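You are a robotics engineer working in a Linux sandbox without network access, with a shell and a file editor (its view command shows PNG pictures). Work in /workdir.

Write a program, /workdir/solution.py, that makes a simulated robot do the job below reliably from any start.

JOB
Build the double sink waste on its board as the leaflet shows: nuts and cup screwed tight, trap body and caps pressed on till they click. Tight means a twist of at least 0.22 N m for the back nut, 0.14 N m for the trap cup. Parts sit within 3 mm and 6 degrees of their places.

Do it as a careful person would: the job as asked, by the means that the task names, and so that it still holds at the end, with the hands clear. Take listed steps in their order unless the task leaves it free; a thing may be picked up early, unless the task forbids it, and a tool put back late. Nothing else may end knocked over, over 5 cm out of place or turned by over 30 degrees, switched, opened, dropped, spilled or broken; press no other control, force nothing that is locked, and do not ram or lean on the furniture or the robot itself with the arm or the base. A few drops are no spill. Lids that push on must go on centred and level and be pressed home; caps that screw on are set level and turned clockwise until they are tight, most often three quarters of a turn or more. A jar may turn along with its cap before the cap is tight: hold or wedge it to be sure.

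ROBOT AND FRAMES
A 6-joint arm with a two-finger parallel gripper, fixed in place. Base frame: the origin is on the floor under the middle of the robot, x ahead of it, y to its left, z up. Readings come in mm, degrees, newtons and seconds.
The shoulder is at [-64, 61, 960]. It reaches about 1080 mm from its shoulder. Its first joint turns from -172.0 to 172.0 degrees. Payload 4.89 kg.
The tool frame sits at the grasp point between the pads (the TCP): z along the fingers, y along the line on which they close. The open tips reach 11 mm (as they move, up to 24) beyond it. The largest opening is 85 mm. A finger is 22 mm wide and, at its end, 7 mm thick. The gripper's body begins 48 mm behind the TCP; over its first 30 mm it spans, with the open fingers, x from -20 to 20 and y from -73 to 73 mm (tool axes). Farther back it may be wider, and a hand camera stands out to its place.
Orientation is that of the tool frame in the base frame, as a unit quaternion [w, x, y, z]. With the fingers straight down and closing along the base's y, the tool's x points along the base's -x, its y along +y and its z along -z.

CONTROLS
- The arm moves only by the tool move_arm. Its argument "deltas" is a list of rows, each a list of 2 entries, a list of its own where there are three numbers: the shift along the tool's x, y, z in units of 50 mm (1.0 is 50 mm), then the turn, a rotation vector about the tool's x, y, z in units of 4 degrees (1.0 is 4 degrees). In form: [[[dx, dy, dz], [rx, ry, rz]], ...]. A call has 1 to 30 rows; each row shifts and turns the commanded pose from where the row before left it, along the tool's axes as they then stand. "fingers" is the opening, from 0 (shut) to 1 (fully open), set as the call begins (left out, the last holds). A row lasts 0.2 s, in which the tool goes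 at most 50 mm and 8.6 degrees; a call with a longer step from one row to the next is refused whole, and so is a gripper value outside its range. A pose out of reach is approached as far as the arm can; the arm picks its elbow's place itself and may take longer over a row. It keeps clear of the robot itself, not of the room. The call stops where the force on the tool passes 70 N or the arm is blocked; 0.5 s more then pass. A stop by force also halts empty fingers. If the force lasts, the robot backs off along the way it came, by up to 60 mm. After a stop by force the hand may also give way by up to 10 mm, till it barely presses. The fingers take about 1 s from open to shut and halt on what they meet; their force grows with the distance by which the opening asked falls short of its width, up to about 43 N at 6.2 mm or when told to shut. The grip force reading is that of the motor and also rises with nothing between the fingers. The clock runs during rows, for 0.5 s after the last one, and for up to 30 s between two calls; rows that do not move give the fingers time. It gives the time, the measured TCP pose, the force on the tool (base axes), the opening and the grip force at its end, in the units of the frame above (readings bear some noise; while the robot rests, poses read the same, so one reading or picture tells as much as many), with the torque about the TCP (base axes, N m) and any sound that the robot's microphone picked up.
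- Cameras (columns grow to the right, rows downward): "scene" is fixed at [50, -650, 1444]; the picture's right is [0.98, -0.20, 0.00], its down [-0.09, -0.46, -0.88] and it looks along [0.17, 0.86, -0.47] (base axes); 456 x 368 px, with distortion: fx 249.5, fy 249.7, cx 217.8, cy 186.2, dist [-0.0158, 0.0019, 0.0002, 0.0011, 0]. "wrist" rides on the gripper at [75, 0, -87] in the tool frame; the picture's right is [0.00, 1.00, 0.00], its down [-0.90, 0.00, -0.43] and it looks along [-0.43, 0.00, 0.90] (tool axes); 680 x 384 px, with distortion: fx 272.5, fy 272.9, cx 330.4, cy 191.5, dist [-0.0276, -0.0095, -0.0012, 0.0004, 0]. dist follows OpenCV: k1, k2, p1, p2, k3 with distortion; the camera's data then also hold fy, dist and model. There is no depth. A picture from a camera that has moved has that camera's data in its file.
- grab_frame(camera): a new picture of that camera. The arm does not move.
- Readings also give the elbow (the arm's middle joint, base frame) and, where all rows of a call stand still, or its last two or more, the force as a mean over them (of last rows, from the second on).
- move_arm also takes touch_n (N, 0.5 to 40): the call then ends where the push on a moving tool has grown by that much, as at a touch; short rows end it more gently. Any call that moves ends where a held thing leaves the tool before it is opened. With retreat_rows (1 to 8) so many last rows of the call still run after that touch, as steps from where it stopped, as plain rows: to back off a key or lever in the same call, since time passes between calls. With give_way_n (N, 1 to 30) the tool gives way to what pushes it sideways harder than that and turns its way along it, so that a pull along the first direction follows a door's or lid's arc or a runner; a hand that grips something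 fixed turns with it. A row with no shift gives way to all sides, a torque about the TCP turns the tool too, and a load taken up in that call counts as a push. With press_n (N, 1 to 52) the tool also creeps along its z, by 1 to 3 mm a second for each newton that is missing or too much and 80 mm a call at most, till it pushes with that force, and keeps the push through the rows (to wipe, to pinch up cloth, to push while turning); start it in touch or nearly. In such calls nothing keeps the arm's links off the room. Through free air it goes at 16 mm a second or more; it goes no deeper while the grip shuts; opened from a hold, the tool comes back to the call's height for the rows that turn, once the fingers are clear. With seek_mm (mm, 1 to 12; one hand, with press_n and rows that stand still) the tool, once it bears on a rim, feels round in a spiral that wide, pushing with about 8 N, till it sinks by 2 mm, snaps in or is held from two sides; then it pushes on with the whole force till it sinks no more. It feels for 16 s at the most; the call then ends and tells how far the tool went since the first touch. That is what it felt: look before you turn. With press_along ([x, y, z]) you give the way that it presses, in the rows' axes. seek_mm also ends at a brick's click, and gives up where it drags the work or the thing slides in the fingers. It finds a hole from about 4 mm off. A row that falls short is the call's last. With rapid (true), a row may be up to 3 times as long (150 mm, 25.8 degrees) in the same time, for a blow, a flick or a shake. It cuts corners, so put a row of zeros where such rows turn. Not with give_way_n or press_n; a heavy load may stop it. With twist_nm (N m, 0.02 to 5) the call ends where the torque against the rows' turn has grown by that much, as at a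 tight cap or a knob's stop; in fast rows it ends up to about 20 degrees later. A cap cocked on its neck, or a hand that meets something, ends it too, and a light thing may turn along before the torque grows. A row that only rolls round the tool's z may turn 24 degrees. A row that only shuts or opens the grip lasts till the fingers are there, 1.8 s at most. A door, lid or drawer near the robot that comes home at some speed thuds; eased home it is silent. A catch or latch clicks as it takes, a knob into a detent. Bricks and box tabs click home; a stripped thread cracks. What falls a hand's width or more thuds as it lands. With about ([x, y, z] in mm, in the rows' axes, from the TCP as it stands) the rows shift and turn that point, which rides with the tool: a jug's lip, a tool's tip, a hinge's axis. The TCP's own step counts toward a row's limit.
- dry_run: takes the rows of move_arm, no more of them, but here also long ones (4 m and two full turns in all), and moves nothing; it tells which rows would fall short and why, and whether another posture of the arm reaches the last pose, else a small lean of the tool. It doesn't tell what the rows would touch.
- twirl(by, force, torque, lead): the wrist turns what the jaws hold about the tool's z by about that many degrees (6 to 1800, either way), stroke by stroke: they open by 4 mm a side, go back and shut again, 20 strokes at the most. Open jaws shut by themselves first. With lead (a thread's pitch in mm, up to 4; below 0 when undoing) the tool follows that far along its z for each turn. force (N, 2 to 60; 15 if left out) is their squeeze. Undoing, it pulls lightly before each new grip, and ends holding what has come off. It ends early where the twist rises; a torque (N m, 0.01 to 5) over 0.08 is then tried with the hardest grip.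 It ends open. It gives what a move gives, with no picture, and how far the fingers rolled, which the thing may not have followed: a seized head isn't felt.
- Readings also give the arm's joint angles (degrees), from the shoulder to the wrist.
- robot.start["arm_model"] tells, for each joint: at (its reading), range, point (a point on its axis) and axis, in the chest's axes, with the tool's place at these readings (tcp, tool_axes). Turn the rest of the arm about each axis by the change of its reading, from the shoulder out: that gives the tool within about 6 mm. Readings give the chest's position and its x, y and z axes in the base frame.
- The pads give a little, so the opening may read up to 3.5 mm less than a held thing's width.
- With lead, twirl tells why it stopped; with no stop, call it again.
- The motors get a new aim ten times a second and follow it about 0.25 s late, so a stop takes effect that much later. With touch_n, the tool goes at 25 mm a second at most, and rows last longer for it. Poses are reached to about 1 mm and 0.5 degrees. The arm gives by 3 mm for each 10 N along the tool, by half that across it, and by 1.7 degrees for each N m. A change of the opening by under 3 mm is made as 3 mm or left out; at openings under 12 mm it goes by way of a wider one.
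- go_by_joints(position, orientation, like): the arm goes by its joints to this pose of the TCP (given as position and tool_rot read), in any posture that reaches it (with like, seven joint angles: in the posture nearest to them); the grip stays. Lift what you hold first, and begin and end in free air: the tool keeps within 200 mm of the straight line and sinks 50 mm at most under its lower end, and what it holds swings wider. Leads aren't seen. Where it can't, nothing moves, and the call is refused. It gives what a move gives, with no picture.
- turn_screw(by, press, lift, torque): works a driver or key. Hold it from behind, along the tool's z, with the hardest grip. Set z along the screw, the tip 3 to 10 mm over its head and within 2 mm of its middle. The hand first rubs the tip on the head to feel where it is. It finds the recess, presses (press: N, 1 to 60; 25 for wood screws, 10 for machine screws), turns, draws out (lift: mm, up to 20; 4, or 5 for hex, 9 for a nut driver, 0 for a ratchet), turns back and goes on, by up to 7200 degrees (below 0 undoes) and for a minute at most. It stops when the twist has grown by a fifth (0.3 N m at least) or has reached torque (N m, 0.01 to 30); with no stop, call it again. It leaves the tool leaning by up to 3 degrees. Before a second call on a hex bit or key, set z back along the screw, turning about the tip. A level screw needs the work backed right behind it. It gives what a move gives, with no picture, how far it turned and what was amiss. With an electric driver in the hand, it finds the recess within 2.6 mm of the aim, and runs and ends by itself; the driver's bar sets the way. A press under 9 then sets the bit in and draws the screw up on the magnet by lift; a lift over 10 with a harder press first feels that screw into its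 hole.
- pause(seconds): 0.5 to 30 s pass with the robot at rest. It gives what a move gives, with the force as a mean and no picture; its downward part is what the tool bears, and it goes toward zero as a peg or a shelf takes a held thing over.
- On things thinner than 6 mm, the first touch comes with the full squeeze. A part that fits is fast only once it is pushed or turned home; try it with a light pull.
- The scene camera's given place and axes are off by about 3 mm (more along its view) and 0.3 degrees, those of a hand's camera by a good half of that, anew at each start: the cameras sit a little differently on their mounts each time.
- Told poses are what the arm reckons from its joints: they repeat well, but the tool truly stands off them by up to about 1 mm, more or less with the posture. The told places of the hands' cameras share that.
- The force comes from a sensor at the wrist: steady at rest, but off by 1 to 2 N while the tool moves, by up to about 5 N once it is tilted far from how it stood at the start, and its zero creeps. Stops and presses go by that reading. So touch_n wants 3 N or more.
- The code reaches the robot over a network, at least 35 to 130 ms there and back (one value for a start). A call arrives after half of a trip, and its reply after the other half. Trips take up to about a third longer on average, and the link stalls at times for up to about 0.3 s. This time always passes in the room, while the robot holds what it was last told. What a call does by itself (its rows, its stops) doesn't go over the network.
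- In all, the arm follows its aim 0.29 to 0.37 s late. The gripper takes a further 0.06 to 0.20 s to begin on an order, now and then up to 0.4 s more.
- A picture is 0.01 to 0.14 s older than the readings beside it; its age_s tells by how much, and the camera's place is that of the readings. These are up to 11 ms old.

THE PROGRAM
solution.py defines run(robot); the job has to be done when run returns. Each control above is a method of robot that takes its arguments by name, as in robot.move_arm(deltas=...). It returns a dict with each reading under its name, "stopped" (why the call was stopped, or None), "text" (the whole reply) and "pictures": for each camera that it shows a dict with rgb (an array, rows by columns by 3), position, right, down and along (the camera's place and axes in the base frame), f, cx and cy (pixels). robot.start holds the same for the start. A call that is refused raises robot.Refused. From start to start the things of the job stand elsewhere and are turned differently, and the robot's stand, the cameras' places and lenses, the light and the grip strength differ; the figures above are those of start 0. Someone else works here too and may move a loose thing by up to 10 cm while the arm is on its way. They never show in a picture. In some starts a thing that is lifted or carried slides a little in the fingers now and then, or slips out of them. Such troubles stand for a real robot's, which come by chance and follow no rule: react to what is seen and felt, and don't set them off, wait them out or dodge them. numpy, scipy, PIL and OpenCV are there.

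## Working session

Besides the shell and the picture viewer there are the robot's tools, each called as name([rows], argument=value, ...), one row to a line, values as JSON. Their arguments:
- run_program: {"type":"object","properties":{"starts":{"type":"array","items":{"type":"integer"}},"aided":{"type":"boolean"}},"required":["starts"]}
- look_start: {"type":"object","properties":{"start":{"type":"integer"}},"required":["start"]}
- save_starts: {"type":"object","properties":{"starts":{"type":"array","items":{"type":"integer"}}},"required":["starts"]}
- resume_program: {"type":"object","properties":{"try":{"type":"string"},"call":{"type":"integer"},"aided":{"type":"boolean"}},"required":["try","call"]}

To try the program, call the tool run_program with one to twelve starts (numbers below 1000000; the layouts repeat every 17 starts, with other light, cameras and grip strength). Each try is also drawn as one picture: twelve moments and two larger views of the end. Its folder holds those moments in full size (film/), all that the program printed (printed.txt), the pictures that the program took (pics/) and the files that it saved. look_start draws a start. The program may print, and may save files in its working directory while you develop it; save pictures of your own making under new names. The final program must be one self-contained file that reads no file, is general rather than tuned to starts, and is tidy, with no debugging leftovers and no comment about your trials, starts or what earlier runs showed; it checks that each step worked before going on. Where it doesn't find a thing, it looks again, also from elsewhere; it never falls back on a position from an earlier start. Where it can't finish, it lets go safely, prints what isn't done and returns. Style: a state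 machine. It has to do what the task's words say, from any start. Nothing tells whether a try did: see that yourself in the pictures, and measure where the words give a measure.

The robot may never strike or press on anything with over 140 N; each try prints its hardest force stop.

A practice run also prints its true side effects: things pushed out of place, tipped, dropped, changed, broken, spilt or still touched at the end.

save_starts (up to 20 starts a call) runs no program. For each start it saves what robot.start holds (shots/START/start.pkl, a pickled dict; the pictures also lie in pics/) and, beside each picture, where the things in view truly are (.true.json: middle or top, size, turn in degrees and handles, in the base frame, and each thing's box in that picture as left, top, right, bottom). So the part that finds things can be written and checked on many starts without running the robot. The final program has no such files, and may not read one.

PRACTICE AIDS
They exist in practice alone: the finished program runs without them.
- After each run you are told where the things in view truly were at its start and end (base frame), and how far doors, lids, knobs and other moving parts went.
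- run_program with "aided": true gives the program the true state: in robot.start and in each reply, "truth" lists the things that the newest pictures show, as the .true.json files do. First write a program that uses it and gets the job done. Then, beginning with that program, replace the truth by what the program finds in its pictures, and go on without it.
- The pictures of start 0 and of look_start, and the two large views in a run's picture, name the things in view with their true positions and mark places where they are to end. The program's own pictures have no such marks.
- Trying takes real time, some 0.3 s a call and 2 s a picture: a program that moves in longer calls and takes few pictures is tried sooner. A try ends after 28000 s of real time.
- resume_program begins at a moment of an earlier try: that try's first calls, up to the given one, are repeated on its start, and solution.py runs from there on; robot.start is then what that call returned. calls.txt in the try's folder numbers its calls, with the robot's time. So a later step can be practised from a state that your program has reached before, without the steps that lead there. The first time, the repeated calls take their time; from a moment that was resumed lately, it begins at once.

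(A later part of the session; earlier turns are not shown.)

```bash
cd /workdir && cat src/c_parts.py
```

```text
# ---------------------------------------------------------------- the parts

@dataclass(frozen=True)
class Rod:
    """A cylinder in a part's frame, whose origin is under the part's axis. With no length it is a ball."""
    start: tuple
    end: tuple
    radius: float
    bore: float = 0.0

    def holds(self, points):
        """Which of these points lie in the rod's material."""
        span, offset = np.subtract(self.end, self.start), points - self.start
        along = offset @ unit(span)
        radius = np.linalg.norm(offset - along[..., None] * unit(span), axis=-1)
        return (radius <= self.radius) & (radius >= self.bore) & (along >= 0) & (along <= np.linalg.norm(span))

    def pierced(self, eye, points):
        """Which sight lines from the eye through these points pass through the rod."""
        start, span, rays = np.array(self.start), np.subtract(self.end, self.start), points - eye
        if not span.any():
            return np.linalg.norm(np.cross(start - eye, unit(rays)), axis=1) < self.radius - 0.05
        axis = unit(span)
        ends = np.sort(np.outer([(start - eye) @ axis, (start + span - eye) @ axis], 1 / (rays @ axis + 1e-9)), 0)
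        offset, across = np.cross(eye - start, axis), np.cross(rays, axis)
        nearest = np.clip(-(across @ offset) / ((across ** 2).sum(1) + 1e-9), *ends)
        return np.linalg.norm(offset + nearest[:, None] * across, axis=1) < self.radius - 0.05

    def outline(self, eye, spacing):
        """Rows of point, tangent and outward direction along the outline that the eye sees."""
        start, end = np.array(self.start, float), np.array(self.end, float)
        ball = self.start == self.end
        axis = unit(eye - start if ball else end - start)
        second = unit(np.cross(axis, (1, 0, 0) if ball else eye - start))
        first = np.cross(second, axis)
        distance, rows = (eye - start) @ first, []
        for radius, way in ((self.radius, 1), (self.bore, -1)):
            angles = np.linspace(0, 2 * np.pi, int(2 * np.pi * radius / spacing), endpoint=False)[:, None]
            radial = np.cos(angles) * first + np.sin(angles) * second
            if ball:
                sine = radius / np.linalg.norm(eye - start)
                rim = start + radius * (sine * axis + np.sqrt(max(0, 1 - sine ** 2)) * radial)
                return np.stack([rim, np.cross(axis, radial), radial], 1)
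            wall_seen = way * (distance * np.cos(angles[:, 0]) - radius) > 0
            for centre, face in ((start, -axis), (end, axis)):
                edge = radial[wall_seen != ((eye - centre) @ face > 0)]
                rows.append(np.stack([centre + radius * edge, np.cross(axis, edge), way * edge], 1))
        if distance > self.radius:
            line = np.linspace(start, end, int(np.linalg.norm(end - start) / spacing) + 2)[1:-1]
            for angle in np.arccos(self.radius / distance) * np.array([-1, 1]):
                radial = np.cos(angle) * first + np.sin(angle) * second
                rows.append(np.stack(np.broadcast_arrays(line + self.radius * radial, axis, radial), 1))
        return np.concatenate(rows)


def post(radius, low, high, x=0.0, **options):
    return Rod((x, 0, low), (x, 0, high), radius, **options)


@dataclass(frozen=True)
class Kind:
    """A kind of part. It is gripped where it is width across, with the fingertips at grip_level."""
    name: str
    count: int
    colour: str
    rods: tuple
    height: float
    radius: float
    width: float
    grip_level: float
    period: float = 0.0         # the turn after which it is the same again; 0 if it is round
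    wall: float = 0.0           # of a ring: the radius at which the fingers can take it by its wall
    blind: bool = False         # shut at its top and open at its foot
    top: tuple = ()             # colour and rods of its top, where that shows better than the whole
    falls: tuple = ((90, 0),)   # tilt and spin of the other ways in which it comes to rest


def pipe_half(side):
    elbow = [post(20.3, z, z, side * x) for x, z in ((95, 46), (102.5, 44), (108, 38.5), (110, 31))]
    return (post(25.3, 2, 23.3, side * 110), post(8.9, 60, 84.5, side * 68), *elbow)


WALL_WIDTH = 7.5
GASKET = Kind("gasket", 2, "black", (post(29.8, 0, 7.7, bore=23.5),), 8, 29, WALL_WIDTH, 2.0, wall=25, falls=())
NUT = Kind("back nut", 2, "white", (post(29.5, 2, 14.7, bore=23.3),), 15, 29, 57.5, 4.0, wall=25)
SEAL = Kind("seal ring", 2, "blue", (post(26, 0, 7.9, bore=20.1),), 8, 26, 51, 2.0, wall=21.5, falls=())
CAP = Kind("blanking cap", 2, "white", (post(13.5, 0.5, 17.2),), 18, 13.5, 27, 4.0,
           blind=True, top=("grey", (post(13.5, 16.9, 17.2),)))
TUBE = Kind("dip tube", 1, "white", (post(14.2, 0, 46),), 46, 14, 28, 32.0,
            top=("hollow", (post(14.2, 45.8, 46.1, bore=11),)))
CUP = Kind("trap cup", 1, "white", (post(29.1, 1.5, 45.5), post(25.5, 45.5, 49)), 49, 29, 58.3, 25.0, blind=True)
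BODY = Kind("trap body", 1, "white",
            (post(28.9, 24, 56.5), post(26, 1.3, 24), post(25.1, 56.5, 68.3), Rod((20, 0, 41.5), (57.3, 0, 41.5), 15)),
            68, 29, 49.5, 59.0, period=360, falls=((90, -14), (90, 194), (180, 0)))
PIPE = Kind("twin pipe", 1, "white",
            (Rod((-95, 0, 46), (95, 0, 46), 20.3), post(19.2, 60, 91), *pipe_half(-1), *pipe_half(1)),
            92, 25, 39, 75.0, period=180, falls=((95, 0),))
KINDS = (PIPE, BODY, CUP, GASKET, SEAL, NUT, CAP, TUBE)
WASTE = Kind("waste", 2, "white", (post(42, 18, 22), post(23, 22, 47), post(19.5, 47, 75)), 75, 42, 39, 60.0)
BOARD_LENGTH, BOARD_DEPTH, BOARD_HEIGHT = 330.0, 104.0, 18.0


@dataclass(eq=False)
class Part:
    """A part at its place: its frame is tipped by a rotation, turned by yaw and set at foot."""
    kind: Kind
    foot: np.ndarray
    yaw: float = 0.0
    tipped: np.ndarray = field(default_factory=lambda: np.eye(3))

    @property
    def axes(self):
        return rotation(self.yaw * UP) @ self.tipped

    @property
    def tilt(self):
        return np.degrees(np.arccos(np.clip(self.tipped[2, 2], -1, 1)))

    @property
    def upright(self):
        return self.tilt < 2

    @property
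    def centre(self):
        return self.to_base(self.kind.height / 2 * UP)

    @property
    def looks(self):
        """The colour and the rods by which it is known in a picture."""
        return self.kind.top if self.upright and self.kind.top else (self.kind.colour, self.kind.rods)

    @property
    def by_wall(self):
        """Whether it is taken by its wall: the soft gasket always, another ring where it leans on something."""
        return self.kind is GASKET or (self.kind.wall > 0 and not self.upright and self.tilt < 55)

    def end_on(self, yaw):
        """Whether a hand at this yaw would close on its two ends."""
        return abs(self.axes[:, 2] @ heading(yaw + 90)) > 0.83

    def width(self, yaw):
        return self.kind.height if self.end_on(yaw) else WALL_WIDTH if self.by_wall else self.kind.width

    def to_base(self, points):
        return self.foot + np.asarray(points, float) @ self.axes.T

    def from_base(self, points):
        return (points - self.foot) @ self.axes

    def moved(self, shift=0.0, turn=0.0, tip=(0, 0, 0)):
        """The part shifted, and turned and tipped about its centre."""
        part = Part(self.kind, self.foot, self.yaw + turn, rotation(tip) @ self.tipped)
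        part.foot = self.foot + self.centre - part.centre + shift
        return part

    def turned_over(self):
        return self.moved(tip=180 * self.tipped[:, 0])

    def resting_on(self, level):
        return self.moved((level - self.bottom) * UP)

    def _spines(self):
        """For each rod: its ends, the higher one first, how far it bulges above and below them, and its radius."""
        for rod in self.kind.rods:
            ends = self.to_base([rod.start, rod.end])
            slope = unit(ends[1] - ends[0])[2]
            yield ends[::-1] if slope > 0 else ends, rod.radius * np.sqrt(max(0, 1 - slope ** 2)), rod.radius

    @property
    def bottom(self):
        return self.foot[2] if self.upright else min(ends[1, 2] - bulge for ends, bulge, _ in self._spines())

    @property
    def summit(self):
        return self.foot[2] + self.kind.height if self.upright else self.pillars()[:, 2].max()

    def pillars(self):
        """Upright cylinders (x, y, top, radius) that cover the part."""
        return np.array([(*(point + bulge * UP), radius) for ends, bulge, radius in self._spines()
                         for point in np.linspace(*ends, int(1.9 + apart(*ends) / 15))])


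@dataclass
class Sighting:
    """A part as fitted, with the numbers of its outline's points that lie on an edge and that are in view."""
    part: Part
    hit: int
    seen: int

    @property
    def share(self):
        return self.hit / max(self.seen, 20)


def outline(rods, eye, spacing=4.0):
    """The outline of several rods together."""
    pieces = []
    for rod in rods:
        rows = rod.outline(eye, spacing)
        for other in rods:
            if other is not rod:
                rows = rows[~other.pierced(eye, rows[:, 0])]
        pieces.append(rows)
    return np.concatenate(pieces)


def ramp(values, low, high):
    return np.clip((values - low) / (high - low), 0, 1)


class Palette:
    """Turns pictures into images in which parts of one colour stand out, whatever the light."""
    CONTRAST = {"white": 0.14, "hollow": 0.1, "grey": 0.1, "blue": 0.15, "black": 0.12}

    def __init__(self, views, board_view, board_points):
        colours = np.concatenate([view.rgb[view.clear > 0] for view in views])
        self.table = np.median(colours[colours[:, 2] > 1.1 * colours[:, 0]], 0).astype(np.float32)
        wood = sample(board_view.rgb, board_view.project(board_points))
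        self.wood = wood[np.argsort(self._redness(wood / self.table))[int(0.7 * len(wood))]]

    @staticmethod
    def _redness(colours):
        return (colours[..., 0] - colours[..., 2]) / (colours[..., 0] + colours[..., 2] + 0.3)

    def _warmth(self, view, table):
        """0 where the picture has the table's colour, 1 where it has the board's."""
        return self._redness(view.rgb / table) / self._redness(self.wood / table)

    def _table_in(self, view):
        """The table's colour in this view, which shifts with the sheen on it."""
        bare = view.rgb[(view.clear > 0) & (abs(self._warmth(view, self.table)) < 0.33)]
        return np.median(bare, 0) if len(bare) > 10000 else self.table

    def image(self, view, name):
        """A colour's name gives its contrast image; with ' area', the likelihood of such a part at each pixel."""
        if not view.images:
            table = self._table_in(view)
            red, green, blue = np.moveaxis(view.rgb / table, 2, 0)
            warmth, light = self._warmth(view, table), (green + blue) / 2
            white = np.minimum(warmth, 1.9 * (1 - warmth))
            black = ramp(-light, -0.55, -0.3)
            pale = np.maximum(ramp(white, 0.1, 0.28), ramp(-light, -0.35, -0.25))
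            view.images.update({"white": white, "white area": pale,
                                "hollow": red - blue, "hollow area": np.maximum(pale, ramp(-light, -0.75, -0.5)),
                                "grey": red - blue, "grey area": pale,
                                "blue": blue - red, "blue area": ramp(blue - red, 0.15, 0.45),
                                "black": -light, "black area": black,
                                "not table": ramp(warmth, 0.2, 0.36)})
        return view.images[name]

    def on_plan(self, views, name, grid):
        """For each point of the grid, the least value that the image has there in any view; -1 if unseen."""
        least = np.full(grid.shape[:2], 2, np.float32)
        for view in views:
            pixels = view.project(grid)
            least = np.where(view.sees(pixels), np.minimum(least, sample(self.image(view, name), pixels)), least)
        return np.where(least > 1.5, -1, least)


def fit_outline(guess, views, palette, searches, plan=15, height=0, turn=15, tilt=0):
    """The part moved onto its outline, with the numbers of outline points that lie on an edge and that are in view.

    plan, height, turn and tilt tell how far it may stray from the guess.
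    """
    kind = guess.kind
    colour, rods = (kind.colour, kind.rods) if tilt else guess.looks

    def placed(values):
        return guess.moved(values[:3], values[3], (values[4], values[5], 0))

    def contours(values):
        listed = []
        for view in views:
            def trace(values, view=view, rows=outline(rods, placed(values).from_base(view.eye))):
                part = placed(values)
                turned = rows @ part.axes.T
                pixels, normals = trace_points(view, turned[:, 0] + part.foot, turned[:, 1], turned[:, 2])
                return pixels + values[6] * normals, normals
            if view.sees(trace(values)[0]).sum() > 5:
                listed.append((view, palette.image(view, colour), palette.CONTRAST[colour], trace))
        return listed

    turn = turn if kind.period or not guess.upright else 0
    values, hit, seen = fit_edges(contours, np.zeros(7), (plan, plan, height, turn, tilt, tilt, 0.25), searches)
    return Sighting(placed(values), hit, seen)


def best_of(sightings):
    return max(sightings, key=lambda sighting: 2 * sighting.hit - sighting.seen)


def fit_part(guess, views, palette, **spread):
    """Fits a part's place to the views; a standing trap body's outlet is sought all round."""
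    sighting = fit_outline(guess, views, palette, (8, 5, 3, 2), **spread)
    if guess.kind is BODY and guess.upright:
        best = best_of(fit_outline(sighting.part.moved(turn=turn), views, palette, (7, 3), plan=0, turn=8)
                       for turn in range(-180, 180, 12))
        sighting = fit_outline(best.part, views, palette, (8, 5, 3, 2), **spread)
    return sighting


def match(plan, inside, outside):
    """How much better the plan is filled under inside than under outside, with the pattern at each place."""
    def mean(image, kernel):
        return cv2.filter2D(image, -1, kernel.astype(np.float32) / kernel.sum(), borderType=cv2.BORDER_CONSTANT)
    return mean(np.maximum(plan, 0), inside) - mean(np.where(plan < 0, 0.3, plan).astype(np.float32), outside)


def guess_places(model, views, palette, half_width, count, least=0.12):
    """The model, shifted and turned to those places round it where the views hint at such a part."""
    kind, (colour, rods), cell = model.kind, model.looks, 2.5
    level = model.to_base(np.add(rods[0].start, rods[0].end) / 2)[2]
    grid = plan_grid(model.centre, half_width, cell, level)
    plan = palette.on_plan(views, colour + " area", grid)
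    extent = max(apart(pillar, model.centre) + pillar[3] for pillar in model.pillars()) + 10
    patch = plan_grid(model.centre, cell * np.ceil(extent / cell), cell, level)
    turns, scores = np.arange(0, (kind.period or 1) if model.upright else 360, 5 if kind is PIPE else 15), []
    for turn in turns:
        inside = np.any([rod.holds(model.moved(turn=turn).from_base(patch)) for rod in rods], 0)
        if kind is TUBE or not model.upright:
            inside = ndimage.binary_fill_holes(inside)
        margin = cell * ndimage.distance_transform_edt(~inside)
        scores.append(match(plan, inside, (margin > 3) & (margin < 9)))
    best = np.argmax(scores, 0)
    return [model.moved(at_height(grid[index] - model.centre, 0), turns[best[index]])
            for index in peaks(np.max(scores, 0) - least, 9, count)]


def resting_models(kind, middle):
    """The part in each of the ways in which it may have come to rest at middle, on the table or on the board."""
    parts = [Part(kind, middle, 0.0, rotation((tilt, 0, 0)) @ rotation(spin * UP)) for tilt, spin in ((0, 0), *kind.falls)]
    return [part.moved(middle - part.centre).resting_on(middle[2] + level) for part in parts for level in (0, BOARD_HEIGHT)]


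def overlap(part, other):
    """How deep two parts' plans reach into each other; below zero, the room between them."""
    mine, theirs = part.pillars(), other.pillars()
    distance = np.linalg.norm(mine[:, None, :2] - theirs[:, :2], axis=-1)
    return (mine[:, None, 3] + theirs[:, 3] - distance).max()


def find_parts(models, views, palette, half_width, is_open):
    """Sightings of separate parts like these models on open places round them, best first."""
    sightings, found = [], []
    for model in models:
        guesses = [guess for guess in guess_places(model, views, palette, half_width, 150) if is_open(guess)]
        for guess in guesses[:model.kind.count + 6]:
            near = sorted((view for view in views if view.sees(view.project(guess.centre[None]))[0]),
                          key=lambda view: np.linalg.norm(view.eye - guess.foot))[:4]
            sightings.append(fit_outline(guess, near, palette, (6, 4, 2, 2)))
    for sighting in sorted(sightings, key=lambda sighting: -sighting.share):
        if sighting.share >= 0.3 and all(overlap(sighting.part, other.part) < 8 for other in found):
            found.append(sighting)
    return found


def hollowness(part, views):
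    """How much darker than its rim the middle of the part's top looks; None if no view faces it."""
    kind, ring, shades = part.kind, heading(np.arange(0, 360, 15.0)), []
    for view in views:
        rim, middle = (view.project(part.to_base(kind.height * UP + radius * ring))
                       for radius in (kind.radius - 2.2, 0.4 * kind.radius))
        if unit(part.from_base(view.eye) - kind.height * UP)[2] > 0.3 and view.sees(middle).all():
            shades.append(np.log(np.median(sample(view.rgb, rim)) / np.median(sample(view.rgb, middle))))
    return np.median(shades) if shades else None


def fit_any_way(kind, views, palette, middle):
    """The part near middle, which may stand, lie or lean in any way; None if there is none."""
    def free_fit(guess):
        return fit_outline(guess, views, palette, (12, 8, 5, 3, 2, 2), height=10, tilt=20)

    guesses = [guess for model in resting_models(kind, middle) for guess in guess_places(model, views, palette, 90, 1, 0)]
    if not guesses:
        return None
    best = best_of(fit_outline(guess, views, palette, (12, 8, 5, 3, 2, 2), height=10) for guess in guesses[:2])
    if best.share < 0.85:
        if kind.wall:
            guesses += [guesses[0].moved(tip=35 * heading(way)).resting_on(middle[2]) for way in range(0, 360, 60)]
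        best = best_of(free_fit(guess) for guess in guesses)
    part = best.part
    if best.share < 0.5:
        return None
    if kind.blind:
        top, foot = (hollowness(end, views) for end in (part, part.turned_over()))
        if (0.2 if top is None else top) > (0.2 if foot is None else foot):
            part = free_fit(part.turned_over()).part
    elif not kind.period and part.tilt > 90:
        part = part.turned_over()
    if part.tilt < 20 and part.summit - part.bottom < kind.height + 6:
        part = Part(kind, part.centre - kind.height / 2 * UP, bearing(part.axes[:, 0]))
    for level in (middle[2], middle[2] + BOARD_HEIGHT):
        if abs(part.bottom - level) < 3.5:
            part = part.resting_on(level)
    return part


def find_leaflet(views, palette, middle, back):
    """Upright cylinders that cover the leaflet, which leans back behind the board; none if it is not seen."""
    cell, half_width = 4.0, 210.0
    grid = plan_grid(middle + 200 * heading(back), 400, cell, middle[2] + 5)
    plan = palette.on_plan(views, "not table", grid)
    best_score, best = 0.35, None
    for yaw in back + np.arange(-15, 16, 1.5):
        depth, width = np.moveaxis(plan_grid((0, 0), 252, cell, 0) @ rotation(yaw * UP), 2, 0)[:2]
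        inside = (depth > 0) & (depth < 40) & (abs(width) < half_width)
        before = (depth > -14) & (depth < -2) & (abs(width) < half_width)
        beside = (depth > 0) & (depth < 40) & (abs(abs(width) - half_width - 15) < 13)
        score = (match(plan, inside, before) + match(plan, inside, beside)) / 2
        score[(grid - middle) @ heading(back) < 90] = 0
        if score.max() > best_score:
            best_score, best = score.max(), (grid[np.unravel_index(score.argmax(), score.shape)], yaw)
    if best is None:
        return np.zeros((0, 4))
    foot, yaw = best
    return np.array([(*(foot + (depth + 8) * heading(yaw) + width * heading(yaw + 90) + (1.96 * depth + 12) * UP), 10)
                     for depth in np.linspace(0, 128, 12) for width in np.linspace(-203, 203, 30)])


def find_table_edge(views, palette, middle):
    """The outline of the table's top on the plan, as far as it is seen."""
    grid = plan_grid(middle, 640, 8, middle[2])
    plan = palette.on_plan(views, "not table", grid)
    bare = (plan >= 0) & (plan < 0.5) & (palette.on_plan(views, "black area", grid) < 0.1)
    labels, _ = ndimage.label(ndimage.binary_opening(bare, np.ones((3, 3))))
    largest = np.bincount(labels[labels > 0]).argmax()
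    return cv2.convexHull(grid[labels == largest][:, :2].astype(np.float32))
```

```bash
cd /workdir && cat src/d_plan.py
```

```text
# ---------------------------------------------------------------- planning

PAD_HALF_WIDTH = 11.0
ROOM_ROUND_PART = 13.5
UPSIDE_DOWN = 140.0
LOW_RING = 10.0
LEANS = (0, 10, 15, 20, 25, 30, 35, 40, 45, 50, 55)


@dataclass(frozen=True)
class Fit:
    """How a kind of part goes on. Levels are those of its foot above the table."""
    kind: Kind
    sides: tuple        # its seats, along the board from the middle
    home: float         # level when it is home
    rest: float         # level at which it first comes to rest
    entry: float        # level at which it passes the top of what it goes on
    feel_gap: float     # opening at which the fingertips land on its top
    push: float = 0.0
    clicks: bool = False
    torque: float = 0.0


LEAFLET = (Fit(GASKET, (-110, 110), 22, 73.5, 75, 50),
           Fit(NUT, (-110, 110), 30, 36.5, 75, 50, torque=0.5),
           Fit(SEAL, (-110, 110), 47, 47, 75, 43, push=12),
           Fit(PIPE, (0,), 55, 55, 75, 28, push=20),
           Fit(CAP, (-68, 68), 126, 127, 140, 13, push=22, clicks=True),
           Fit(BODY, (0,), 126, 127.3, 147, 39, push=32, clicks=True),
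           Fit(TUBE, (0,), 174, 174, 194, 18, push=15),
           Fit(CUP, (0,), 182, 189, 220, 20, torque=0.33))


@dataclass(eq=False)
class Grip:
    """A part, and the tool's pose at which the fingers hold it there."""
    part: Part
    pose: Pose

    @property
    def width(self):
        return self.part.width(self.pose.yaw)

    def pose_for(self, foot, turn=0.0):
        """The tool's pose that brings the part to this foot, turned by so much."""
        turned = rotation(turn * UP)
        return Pose(foot + turned @ (self.pose.at - self.part.foot), self.pose.yaw + turn, turned @ self.pose.lean)

    def part_at(self, pose):
        turned, yaw = pose.axes @ self.pose.axes.T, self.part.yaw + pose.yaw - self.pose.yaw
        return Part(self.part.kind, pose.at + turned @ (self.part.foot - self.pose.at), yaw,
                    rotation(-yaw * UP) @ turned @ self.part.axes)

    def swung(self, angle, level):
        """This grip after a swing of the hand about its closing line, with the part resting on this level."""
        pose = Pose(self.pose.at, self.pose.yaw, self.pose.lean + lean_toward(self.pose.yaw + 180, angle))
        part = self.part_at(pose)
        return Grip(part.resting_on(level), pose.moved((level - part.bottom) * UP))


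def grip_pose(part, yaw, lean=0.0):
    """The pose that grips the part by its upper end. With a lean above zero the camera is on top."""
    kind, axis = part.kind, UP if part.by_wall else part.axes[:, 2]
    pose = Pose(np.zeros(3), yaw, lean_toward(yaw + 180, lean))
    fingers = pose.axes[:, 2]
    cos, sin = -axis @ fingers, np.linalg.norm(np.cross(axis, fingers))
    depth = kind.height / 2 if part.end_on(yaw) else kind.height - kind.grip_level - PAD_HALF_WIDTH * sin
    beyond = min(12 * sin, 6, kind.radius - 2.5 - PAD_HALF_WIDTH * abs(cos))
    level = kind.height - depth if part.tilt < UPSIDE_DOWN else depth
    aside = part.by_wall * kind.wall * unit(heading(yaw + 90) @ part.axes * (1, 1, 0))
    tips = part.to_base(level * UP + aside) + beyond * unit(fingers + cos * axis)
    return pose.placed(tips - tip_reach(part.width(yaw)) * fingers)


def hover(pose, part):
    """The pose from which the fingers go down round a part."""
    return pose.raised_to(part.summit + 22 + tip_reach(part.width(pose.yaw)))


def clearance(balls, pillars):
    beside = np.linalg.norm(balls[:, None, :2] - pillars[:, :2], axis=-1) - pillars[:, 3]
    above = balls[:, None, 2] - pillars[:, 2]
    distance = np.where((beside > 0) & (above > 0), np.hypot(beside, above), np.maximum(beside, above))
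    return (distance - balls[:, None, 3]).min()


class Scene:
    """What is known to stand on the table, and the moves that keep clear of it."""

    def __init__(self, linkage, tops):
        self.linkage = linkage
        self.table = tops[0][2] - WASTE_HEIGHT
        self.middle = at_height(tops.mean(0), self.table)
        outward = linkage.azimuth(self.middle)
        self.back = outward + wrap(2 * (bearing(tops[1] - tops[0]) + 90 - outward)) / 2
        self.wastes = [Part(WASTE, at_height(top, self.table)) for top in tops]
        self.built, self.loose = list(self.wastes), []
        self.board = np.array([(*self.point(depth * (BOARD_DEPTH / 2 - radius), side * (BOARD_LENGTH / 2 - radius),
                                            BOARD_HEIGHT), radius + 1)
                               for radius, depths, sides in ((20, 5, 20), (4, 2, 41), (4, 13, 2))
                               for depth in np.linspace(-1, 1, depths) for side in np.linspace(-1, 1, sides)])
        self.leaflet = self.blocked = np.zeros((0, 4))
        self.edge, self.walls = None, (self.back, self.back + 90)
        self.failed_yaws = []

    def point(self, depth=0.0, side=0.0, level=0.0):
        return self.middle + depth * heading(self.back) + side * heading(self.back + 90) + level * UP

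    def seat(self, fit, side):
        return Part(fit.kind, self.point(0, side, fit.home), self.back + (90 if fit.kind is PIPE else 0))

    def parts(self, but=None):
        return [part for part in self.built + self.loose if part is not but]

    def missing(self, kind):
        return kind.count - sum(part.kind is kind for part in self.parts())

    def pillars(self, but=None):
        return np.vstack([self.board, self.leaflet] + [part.pillars() for part in self.parts(but)])

    def mark_blocked(self, part):
        """Notes that something unknown stands under this part."""
        self.blocked = np.vstack([self.blocked, part.pillars() * (1, 1, 0, 1) + (0, 0, part.bottom, 20)])

    def room_to_edge(self, point):
        return cv2.pointPolygonTest(self.edge, (float(point[0]), float(point[1])), True)

    def room_to_wall(self, balls, way):
        """Room between the balls and the wall that may stand at the table's edge in this direction."""
        return (self.edge[:, 0] @ heading(way)[:2]).max() - (balls[:, :3] @ heading(way) + balls[:, 3]).max()

    def is_open(self, part):
        """Whether a part could rest so: on the table or on something known, within nothing, and not too far off."""
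        centre = part.centre
        if self.room_to_edge(centre) < -10 or apart(centre, self.linkage.hub) > 1120 or part.bottom < self.table - 5:
            return False
        pillars, plan = self.pillars(), part.pillars() * (1, 1, 0, 1) + (0, 0, part.bottom, 0)
        touched = (np.linalg.norm(plan[:, None, :2] - pillars[:, :2], axis=-1) < plan[:, None, 3] + pillars[:, 3]).any(0)
        probes, tall = centre + part.kind.wall * heading(np.arange(0, 360, 60)), pillars[:, 2] > self.table + LOW_RING
        return (part.bottom < pillars[touched, 2].max(initial=self.table) + 5
                and any(clearance(np.array([(*probe, 2)]), pillars[tall]) > 0 for probe in probes))

    def off_the_walls(self, pose):
        """The pose, drawn in till it is within reach and the hand is free to turn."""
        for way in self.walls:
            balls = np.vstack([self.linkage.balls(pose, FULL_GAP), (*pose.at, 110)])
            pose = pose.moved(min(0, self.room_to_wall(balls, way) - 10) * heading(way))
        return self.linkage.within_reach(pose)

    def above_all(self, pose):
        """The pose, drawn in and raised till the open hand is clear of everything."""
        pillars = self.pillars()
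        while clearance(self.linkage.balls(self.off_the_walls(pose), FULL_GAP), pillars) < 15:
            pose = pose.moved(10 * UP)
        return self.off_the_walls(pose)

    def in_the_way(self, part):
        """Whether a loose part stands where the hand has yet to work round a waste."""
        if sum(built.kind is SEAL for built in self.built) == SEAL.count:
            return False
        nuts = [Part(NUT, waste.foot + 30 * UP) for waste in self.wastes]
        hands = [self.linkage.balls(grip_pose(nut, yaw), 72) for nut in nuts for yaw in range(0, 360, 20)]
        return clearance(np.vstack(hands), part.pillars()) < 5

    def yaws_at(self, point, spacing=10):
        return self.linkage.swing(point) + np.arange(-160, 161, spacing)

    def standing_grips(self, part, lean):
        """Yaw, lean and swing of the grips on a standing part that have this lean."""
        if lean:
            outward = self.linkage.azimuth(part.foot)
            return [(outward + way * 180 + skew, lean, 0) for way in (-1, 1) for skew in range(-50, 51, 5)]
        if part.kind is PIPE:
            return [(part.yaw + 90 + half_turn, 0, 0) for half_turn in range(-540, 541, 180)]
        return [(yaw, 0, 0) for yaw in self.yaws_at(part.foot)]

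    def righting_grips(self, part, goal):
        """Yaw, lean and swing of the grips with which a toppled part can be swung to this tilt."""
        axis, grips = part.axes[:, 2], []
        if part.tilt < UPSIDE_DOWN:
            yaws = bearing(axis) + np.arange(-540, 541, 180)
        elif part.kind.period:
            yaws = bearing(part.axes[:, 0]) + np.arange(-450, 451, 180)
        else:
            yaws = self.yaws_at(part.foot, 20)
        for yaw in yaws:
            tilt = np.degrees(np.arctan2(axis @ heading(yaw), axis[2]))
            for swing in {wrap(goal - tilt), wrap(-goal - tilt)}:
                grips += [(yaw, lean, swing) for lean in range(-60, 61, 5)
                          if abs(lean + swing) <= 60 and (part.tilt >= UPSIDE_DOWN or abs(tilt - lean) <= 100)]
        return grips

    def shifting_grips(self, part):
        """Yaw, lean and swing of the grips with which a part can only be moved, as it is, to a roomier place."""
        if 30 < part.tilt < UPSIDE_DOWN and not part.by_wall:
            yaws = bearing(part.axes[:, 2]) + np.arange(-540, 541, 90)
        else:
            yaws = bearing(part.axes[:, 0]) + np.arange(-450, 451, 180 if part.kind is PIPE else 15)
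        return [(yaw, lean, 0) for yaw in yaws for lean in (0, -15, 15, -30, 30, -45, 45, 55) if part.width(yaw) < FULL_GAP]

    def can_work_at(self, pose, width, margin=6.0):
        """Whether the arm gets to this pose at ease, clear of the table and the walls."""
        if not self.linkage.can_reach(pose, margin) or pose.axes[:, 2] @ heading(self.linkage.azimuth(pose.at)) < -0.5:
            return False
        balls = self.linkage.balls(pose, width + ROOM_ROUND_PART)
        return self.room_to_table(pose) > 5 and all(self.room_to_wall(balls, way) > 0 for way in self.walls)

    def room_to_table(self, pose):
        """Room under the hand and the wrist, leaving out the fingertips."""
        balls = self.linkage.balls(pose, 0)
        return (balls[:, 2] - balls[:, 3])[balls[:, 3] > 5].min() - self.table

    def best_grip(self, part, grips, least_room, seat=None):
        """Of these grips, the handiest with enough room round the hand, from which the seat can be reached; or None."""
        pillars, outward, options = self.pillars(but=part), self.linkage.azimuth(part.foot), []
        for yaw, lean, swing in grips:
            grip = Grip(part, grip_pose(part, yaw, lean))
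            margin = 2 if lean >= 45 else 6
            if not all(self.can_work_at(pose, grip.width, margin) for pose in (grip.pose, hover(grip.pose, part))):
                continue
            if seat and part.kind.period and not self.turns_to(grip, seat):
                continue
            if swing and self.room_to_table(grip.swung(swing, self.table).pose) < 6:
                continue
            room = clearance(self.linkage.balls(grip.pose, grip.width + ROOM_ROUND_PART), pillars)
            bother = abs(wrap(yaw - outward - 180 * (lean > 0))) / 40 + max(abs(lean), abs(lean + swing)) / 2
            bother += 20 * sum(abs(wrap(2 * (yaw - failed))) < 50 for failed in self.failed_yaws)
            if room > least_room:
                options.append((min(room, 25) + 10 * min(room - 1, 0) - bother, yaw, lean, swing))
        return max(options)[1:] if options else None

    def plain_grip(self, part, seat=None):
        """Yaw, lean and swing of a grip from straight above on a standing part, fit for putting it on; or None."""
        return self.best_grip(part, self.standing_grips(part, 0), 1, seat) if part.upright else None

    def any_grip(self, part):
        """Yaw, lean and swing of a grip of the first sort that can be made on this part; or None."""
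        if part.upright:
            sorts = [(self.standing_grips(part, lean), 8 if lean else 1) for lean in LEANS]
        else:
            sorts = [(self.righting_grips(part, goal), 1) for goal in (0, 90) if not part.by_wall]
        sorts.append((self.shifting_grips(part), -6))
        return next(filter(None, (self.best_grip(part, grips, room) for grips, room in sorts)), None)

    def turns_to(self, grip, seat):
        """The turns of the hand with which it can bring the gripped part to its seat."""
        period = seat.kind.period or 20
        first = (seat.yaw - grip.part.yaw) % period if seat.kind.period else 0
        return [turn for turn in first + np.arange(-360, 360, period)
                if self.linkage.can_reach(grip.pose_for(seat.foot + 50 * UP, turn))]

    def plan_turn(self, grip, seat):
        """The turn that leaves the hand enough room at the seat, with the least turning."""
        pillars = np.vstack([self.leaflet] + [part.pillars() for part in self.parts() if apart(part.foot, seat.foot) > 5])

        def merit(turn):
            balls = self.linkage.balls(grip.pose_for(seat.foot, turn), seat.kind.width + ROOM_ROUND_PART)
            return min(clearance(balls, pillars), 15) - abs(turn) / 100
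        return max(self.turns_to(grip, seat), key=merit)

    def free_places(self, part, pillars):
        """Feet and turns with which the part has room on the table, the roomy and near ones first."""
        cell, half_width = 5, 700
        grid = plan_grid(self.middle, half_width, cell, part.foot[2])
        free = np.zeros(grid.shape[:2], np.uint8)
        cv2.fillConvexPoly(free, ((self.edge[:, 0] - grid[0, 0, :2])[:, ::-1] / cell).round().astype(np.int32), 1)
        inland = cell * ndimage.distance_transform_edt(free)
        for x, y, _, radius in pillars / cell - (*grid[0, 0, :2] / cell, 0, 0):
            cv2.circle(free, (round(y), round(x)), round(radius), 0, -1)
        room_at = np.where(inland > 55, cell * ndimage.distance_transform_edt(free), 0)
        spacing, ample = (3, 38) if part.tilt < 45 else (8, 120)
        feet = grid[::spacing, ::spacing].reshape(-1, 3)
        feet = feet[abs(np.linalg.norm((feet - self.linkage.hub)[:, :2], axis=1) - 665) < 215]
        places = []
        for turn in range(-360, 361, 30):
            shape = (part.pillars() - (*part.foot, 0))
            index = ((feet - grid[0, 0])[:, None] + shape[:, :3] @ rotation(turn * UP).T)[..., :2] / cell
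            room = (sample(room_at, index[..., ::-1]) - shape[:, 3]).min(1)
            cost = np.linalg.norm(feet - part.foot, axis=1) + abs(turn) / 10 - 20 * np.minimum(room, ample)
            places += [(cost[k], feet[k], turn) for k in np.flatnonzero(room > 12)]
        return [place[1:] for place in sorted(places, key=lambda place: place[0])]

    def plan_spot(self, grip):
        """The tool's pose that puts the part on a free place from which it is easy to take; or None."""
        pillars = np.vstack([self.pillars(), self.blocked])
        for foot, turn in self.free_places(grip.part, pillars)[:8000]:
            pose = grip.pose_for(foot, turn)
            if not self.can_work_at(pose, grip.width):
                continue
            spot = grip.part_at(pose)
            if (self.can_work_at(hover(pose, spot), grip.width)
                    and clearance(self.linkage.balls(pose, grip.width + ROOM_ROUND_PART), pillars) > 10
                    and not self.in_the_way(spot) and (spot.tilt < 45 or self.can_right(spot))):
                return pose
        return None

    def awkward_parts(self):
        """The parts to be set down anew: those that are toppled, in the way or hard to take, and their near neighbours."""
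        awkward = [part for part in self.loose if self.in_the_way(part) or not self.plain_grip(part)]
        stuck = [part for part in awkward if not self.any_grip(part)]
        awkward += [part for part in self.loose if any(overlap(part, other) > -35 for other in stuck)]
        return [part for part in awkward if part not in stuck]

    def can_right(self, part):
        return self.best_grip(part, self.righting_grips(part, 0 if part.tilt < UPSIDE_DOWN else 90), 1) is not None

    def plan_route(self, start, goal, gap, grip=None):
        """Poses that lead up from start, across at a height that clears everything, and down to the goal."""
        pillars = self.pillars()

        def needed_rise(pose):
            shapes = self.linkage.balls(pose, gap)
            shapes[:, 2] -= shapes[:, 3]
            if grip:
                load = grip.part_at(pose)
                shapes = np.vstack([shapes, load.pillars() * (1, 1, 0, 1) + (0, 0, load.bottom, 0)])
            near = np.linalg.norm(shapes[:, None, :2] - pillars[:, :2], axis=-1) < shapes[:, None, 3] + pillars[:, 3] + 14
            return np.max((pillars[:, 2] + 14 - shapes[:, None, 2])[near], initial=0)

        def route_through(stops):
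            z = max(start.at[2], goal.at[2])
            while True:
                route = [self.off_the_walls(stop.raised_to(z)) for stop in stops]
                route = [self.linkage.within_reach(start.raised_to(z)), *route, self.linkage.within_reach(goal.raised_to(z))]
                rise = max(needed_rise(a.toward(b, share)) for a, b in zip(route, route[1:])
                           for share in np.linspace(0, 1, 2 + int(apart(a.at, b.at) / 20 + abs(a.yaw - b.yaw) / 15)))
                if rise < 1 or z > self.table + 400:
                    return route
                z += min(rise, 60)

        route = route_through([start, goal])
        if route[0].at[2] > max(start.at[2], goal.at[2], self.table + 150) + 30:
            half_way = start.toward(goal, 0.5)
            detours = [route_through([start, half_way.moved(-distance * heading(self.back)), goal])
                       for distance in (100, 200)]
            route = min([route] + detours, key=lambda route: route[0].at[2] + 10 * len(route))
        return route + [goal]
```

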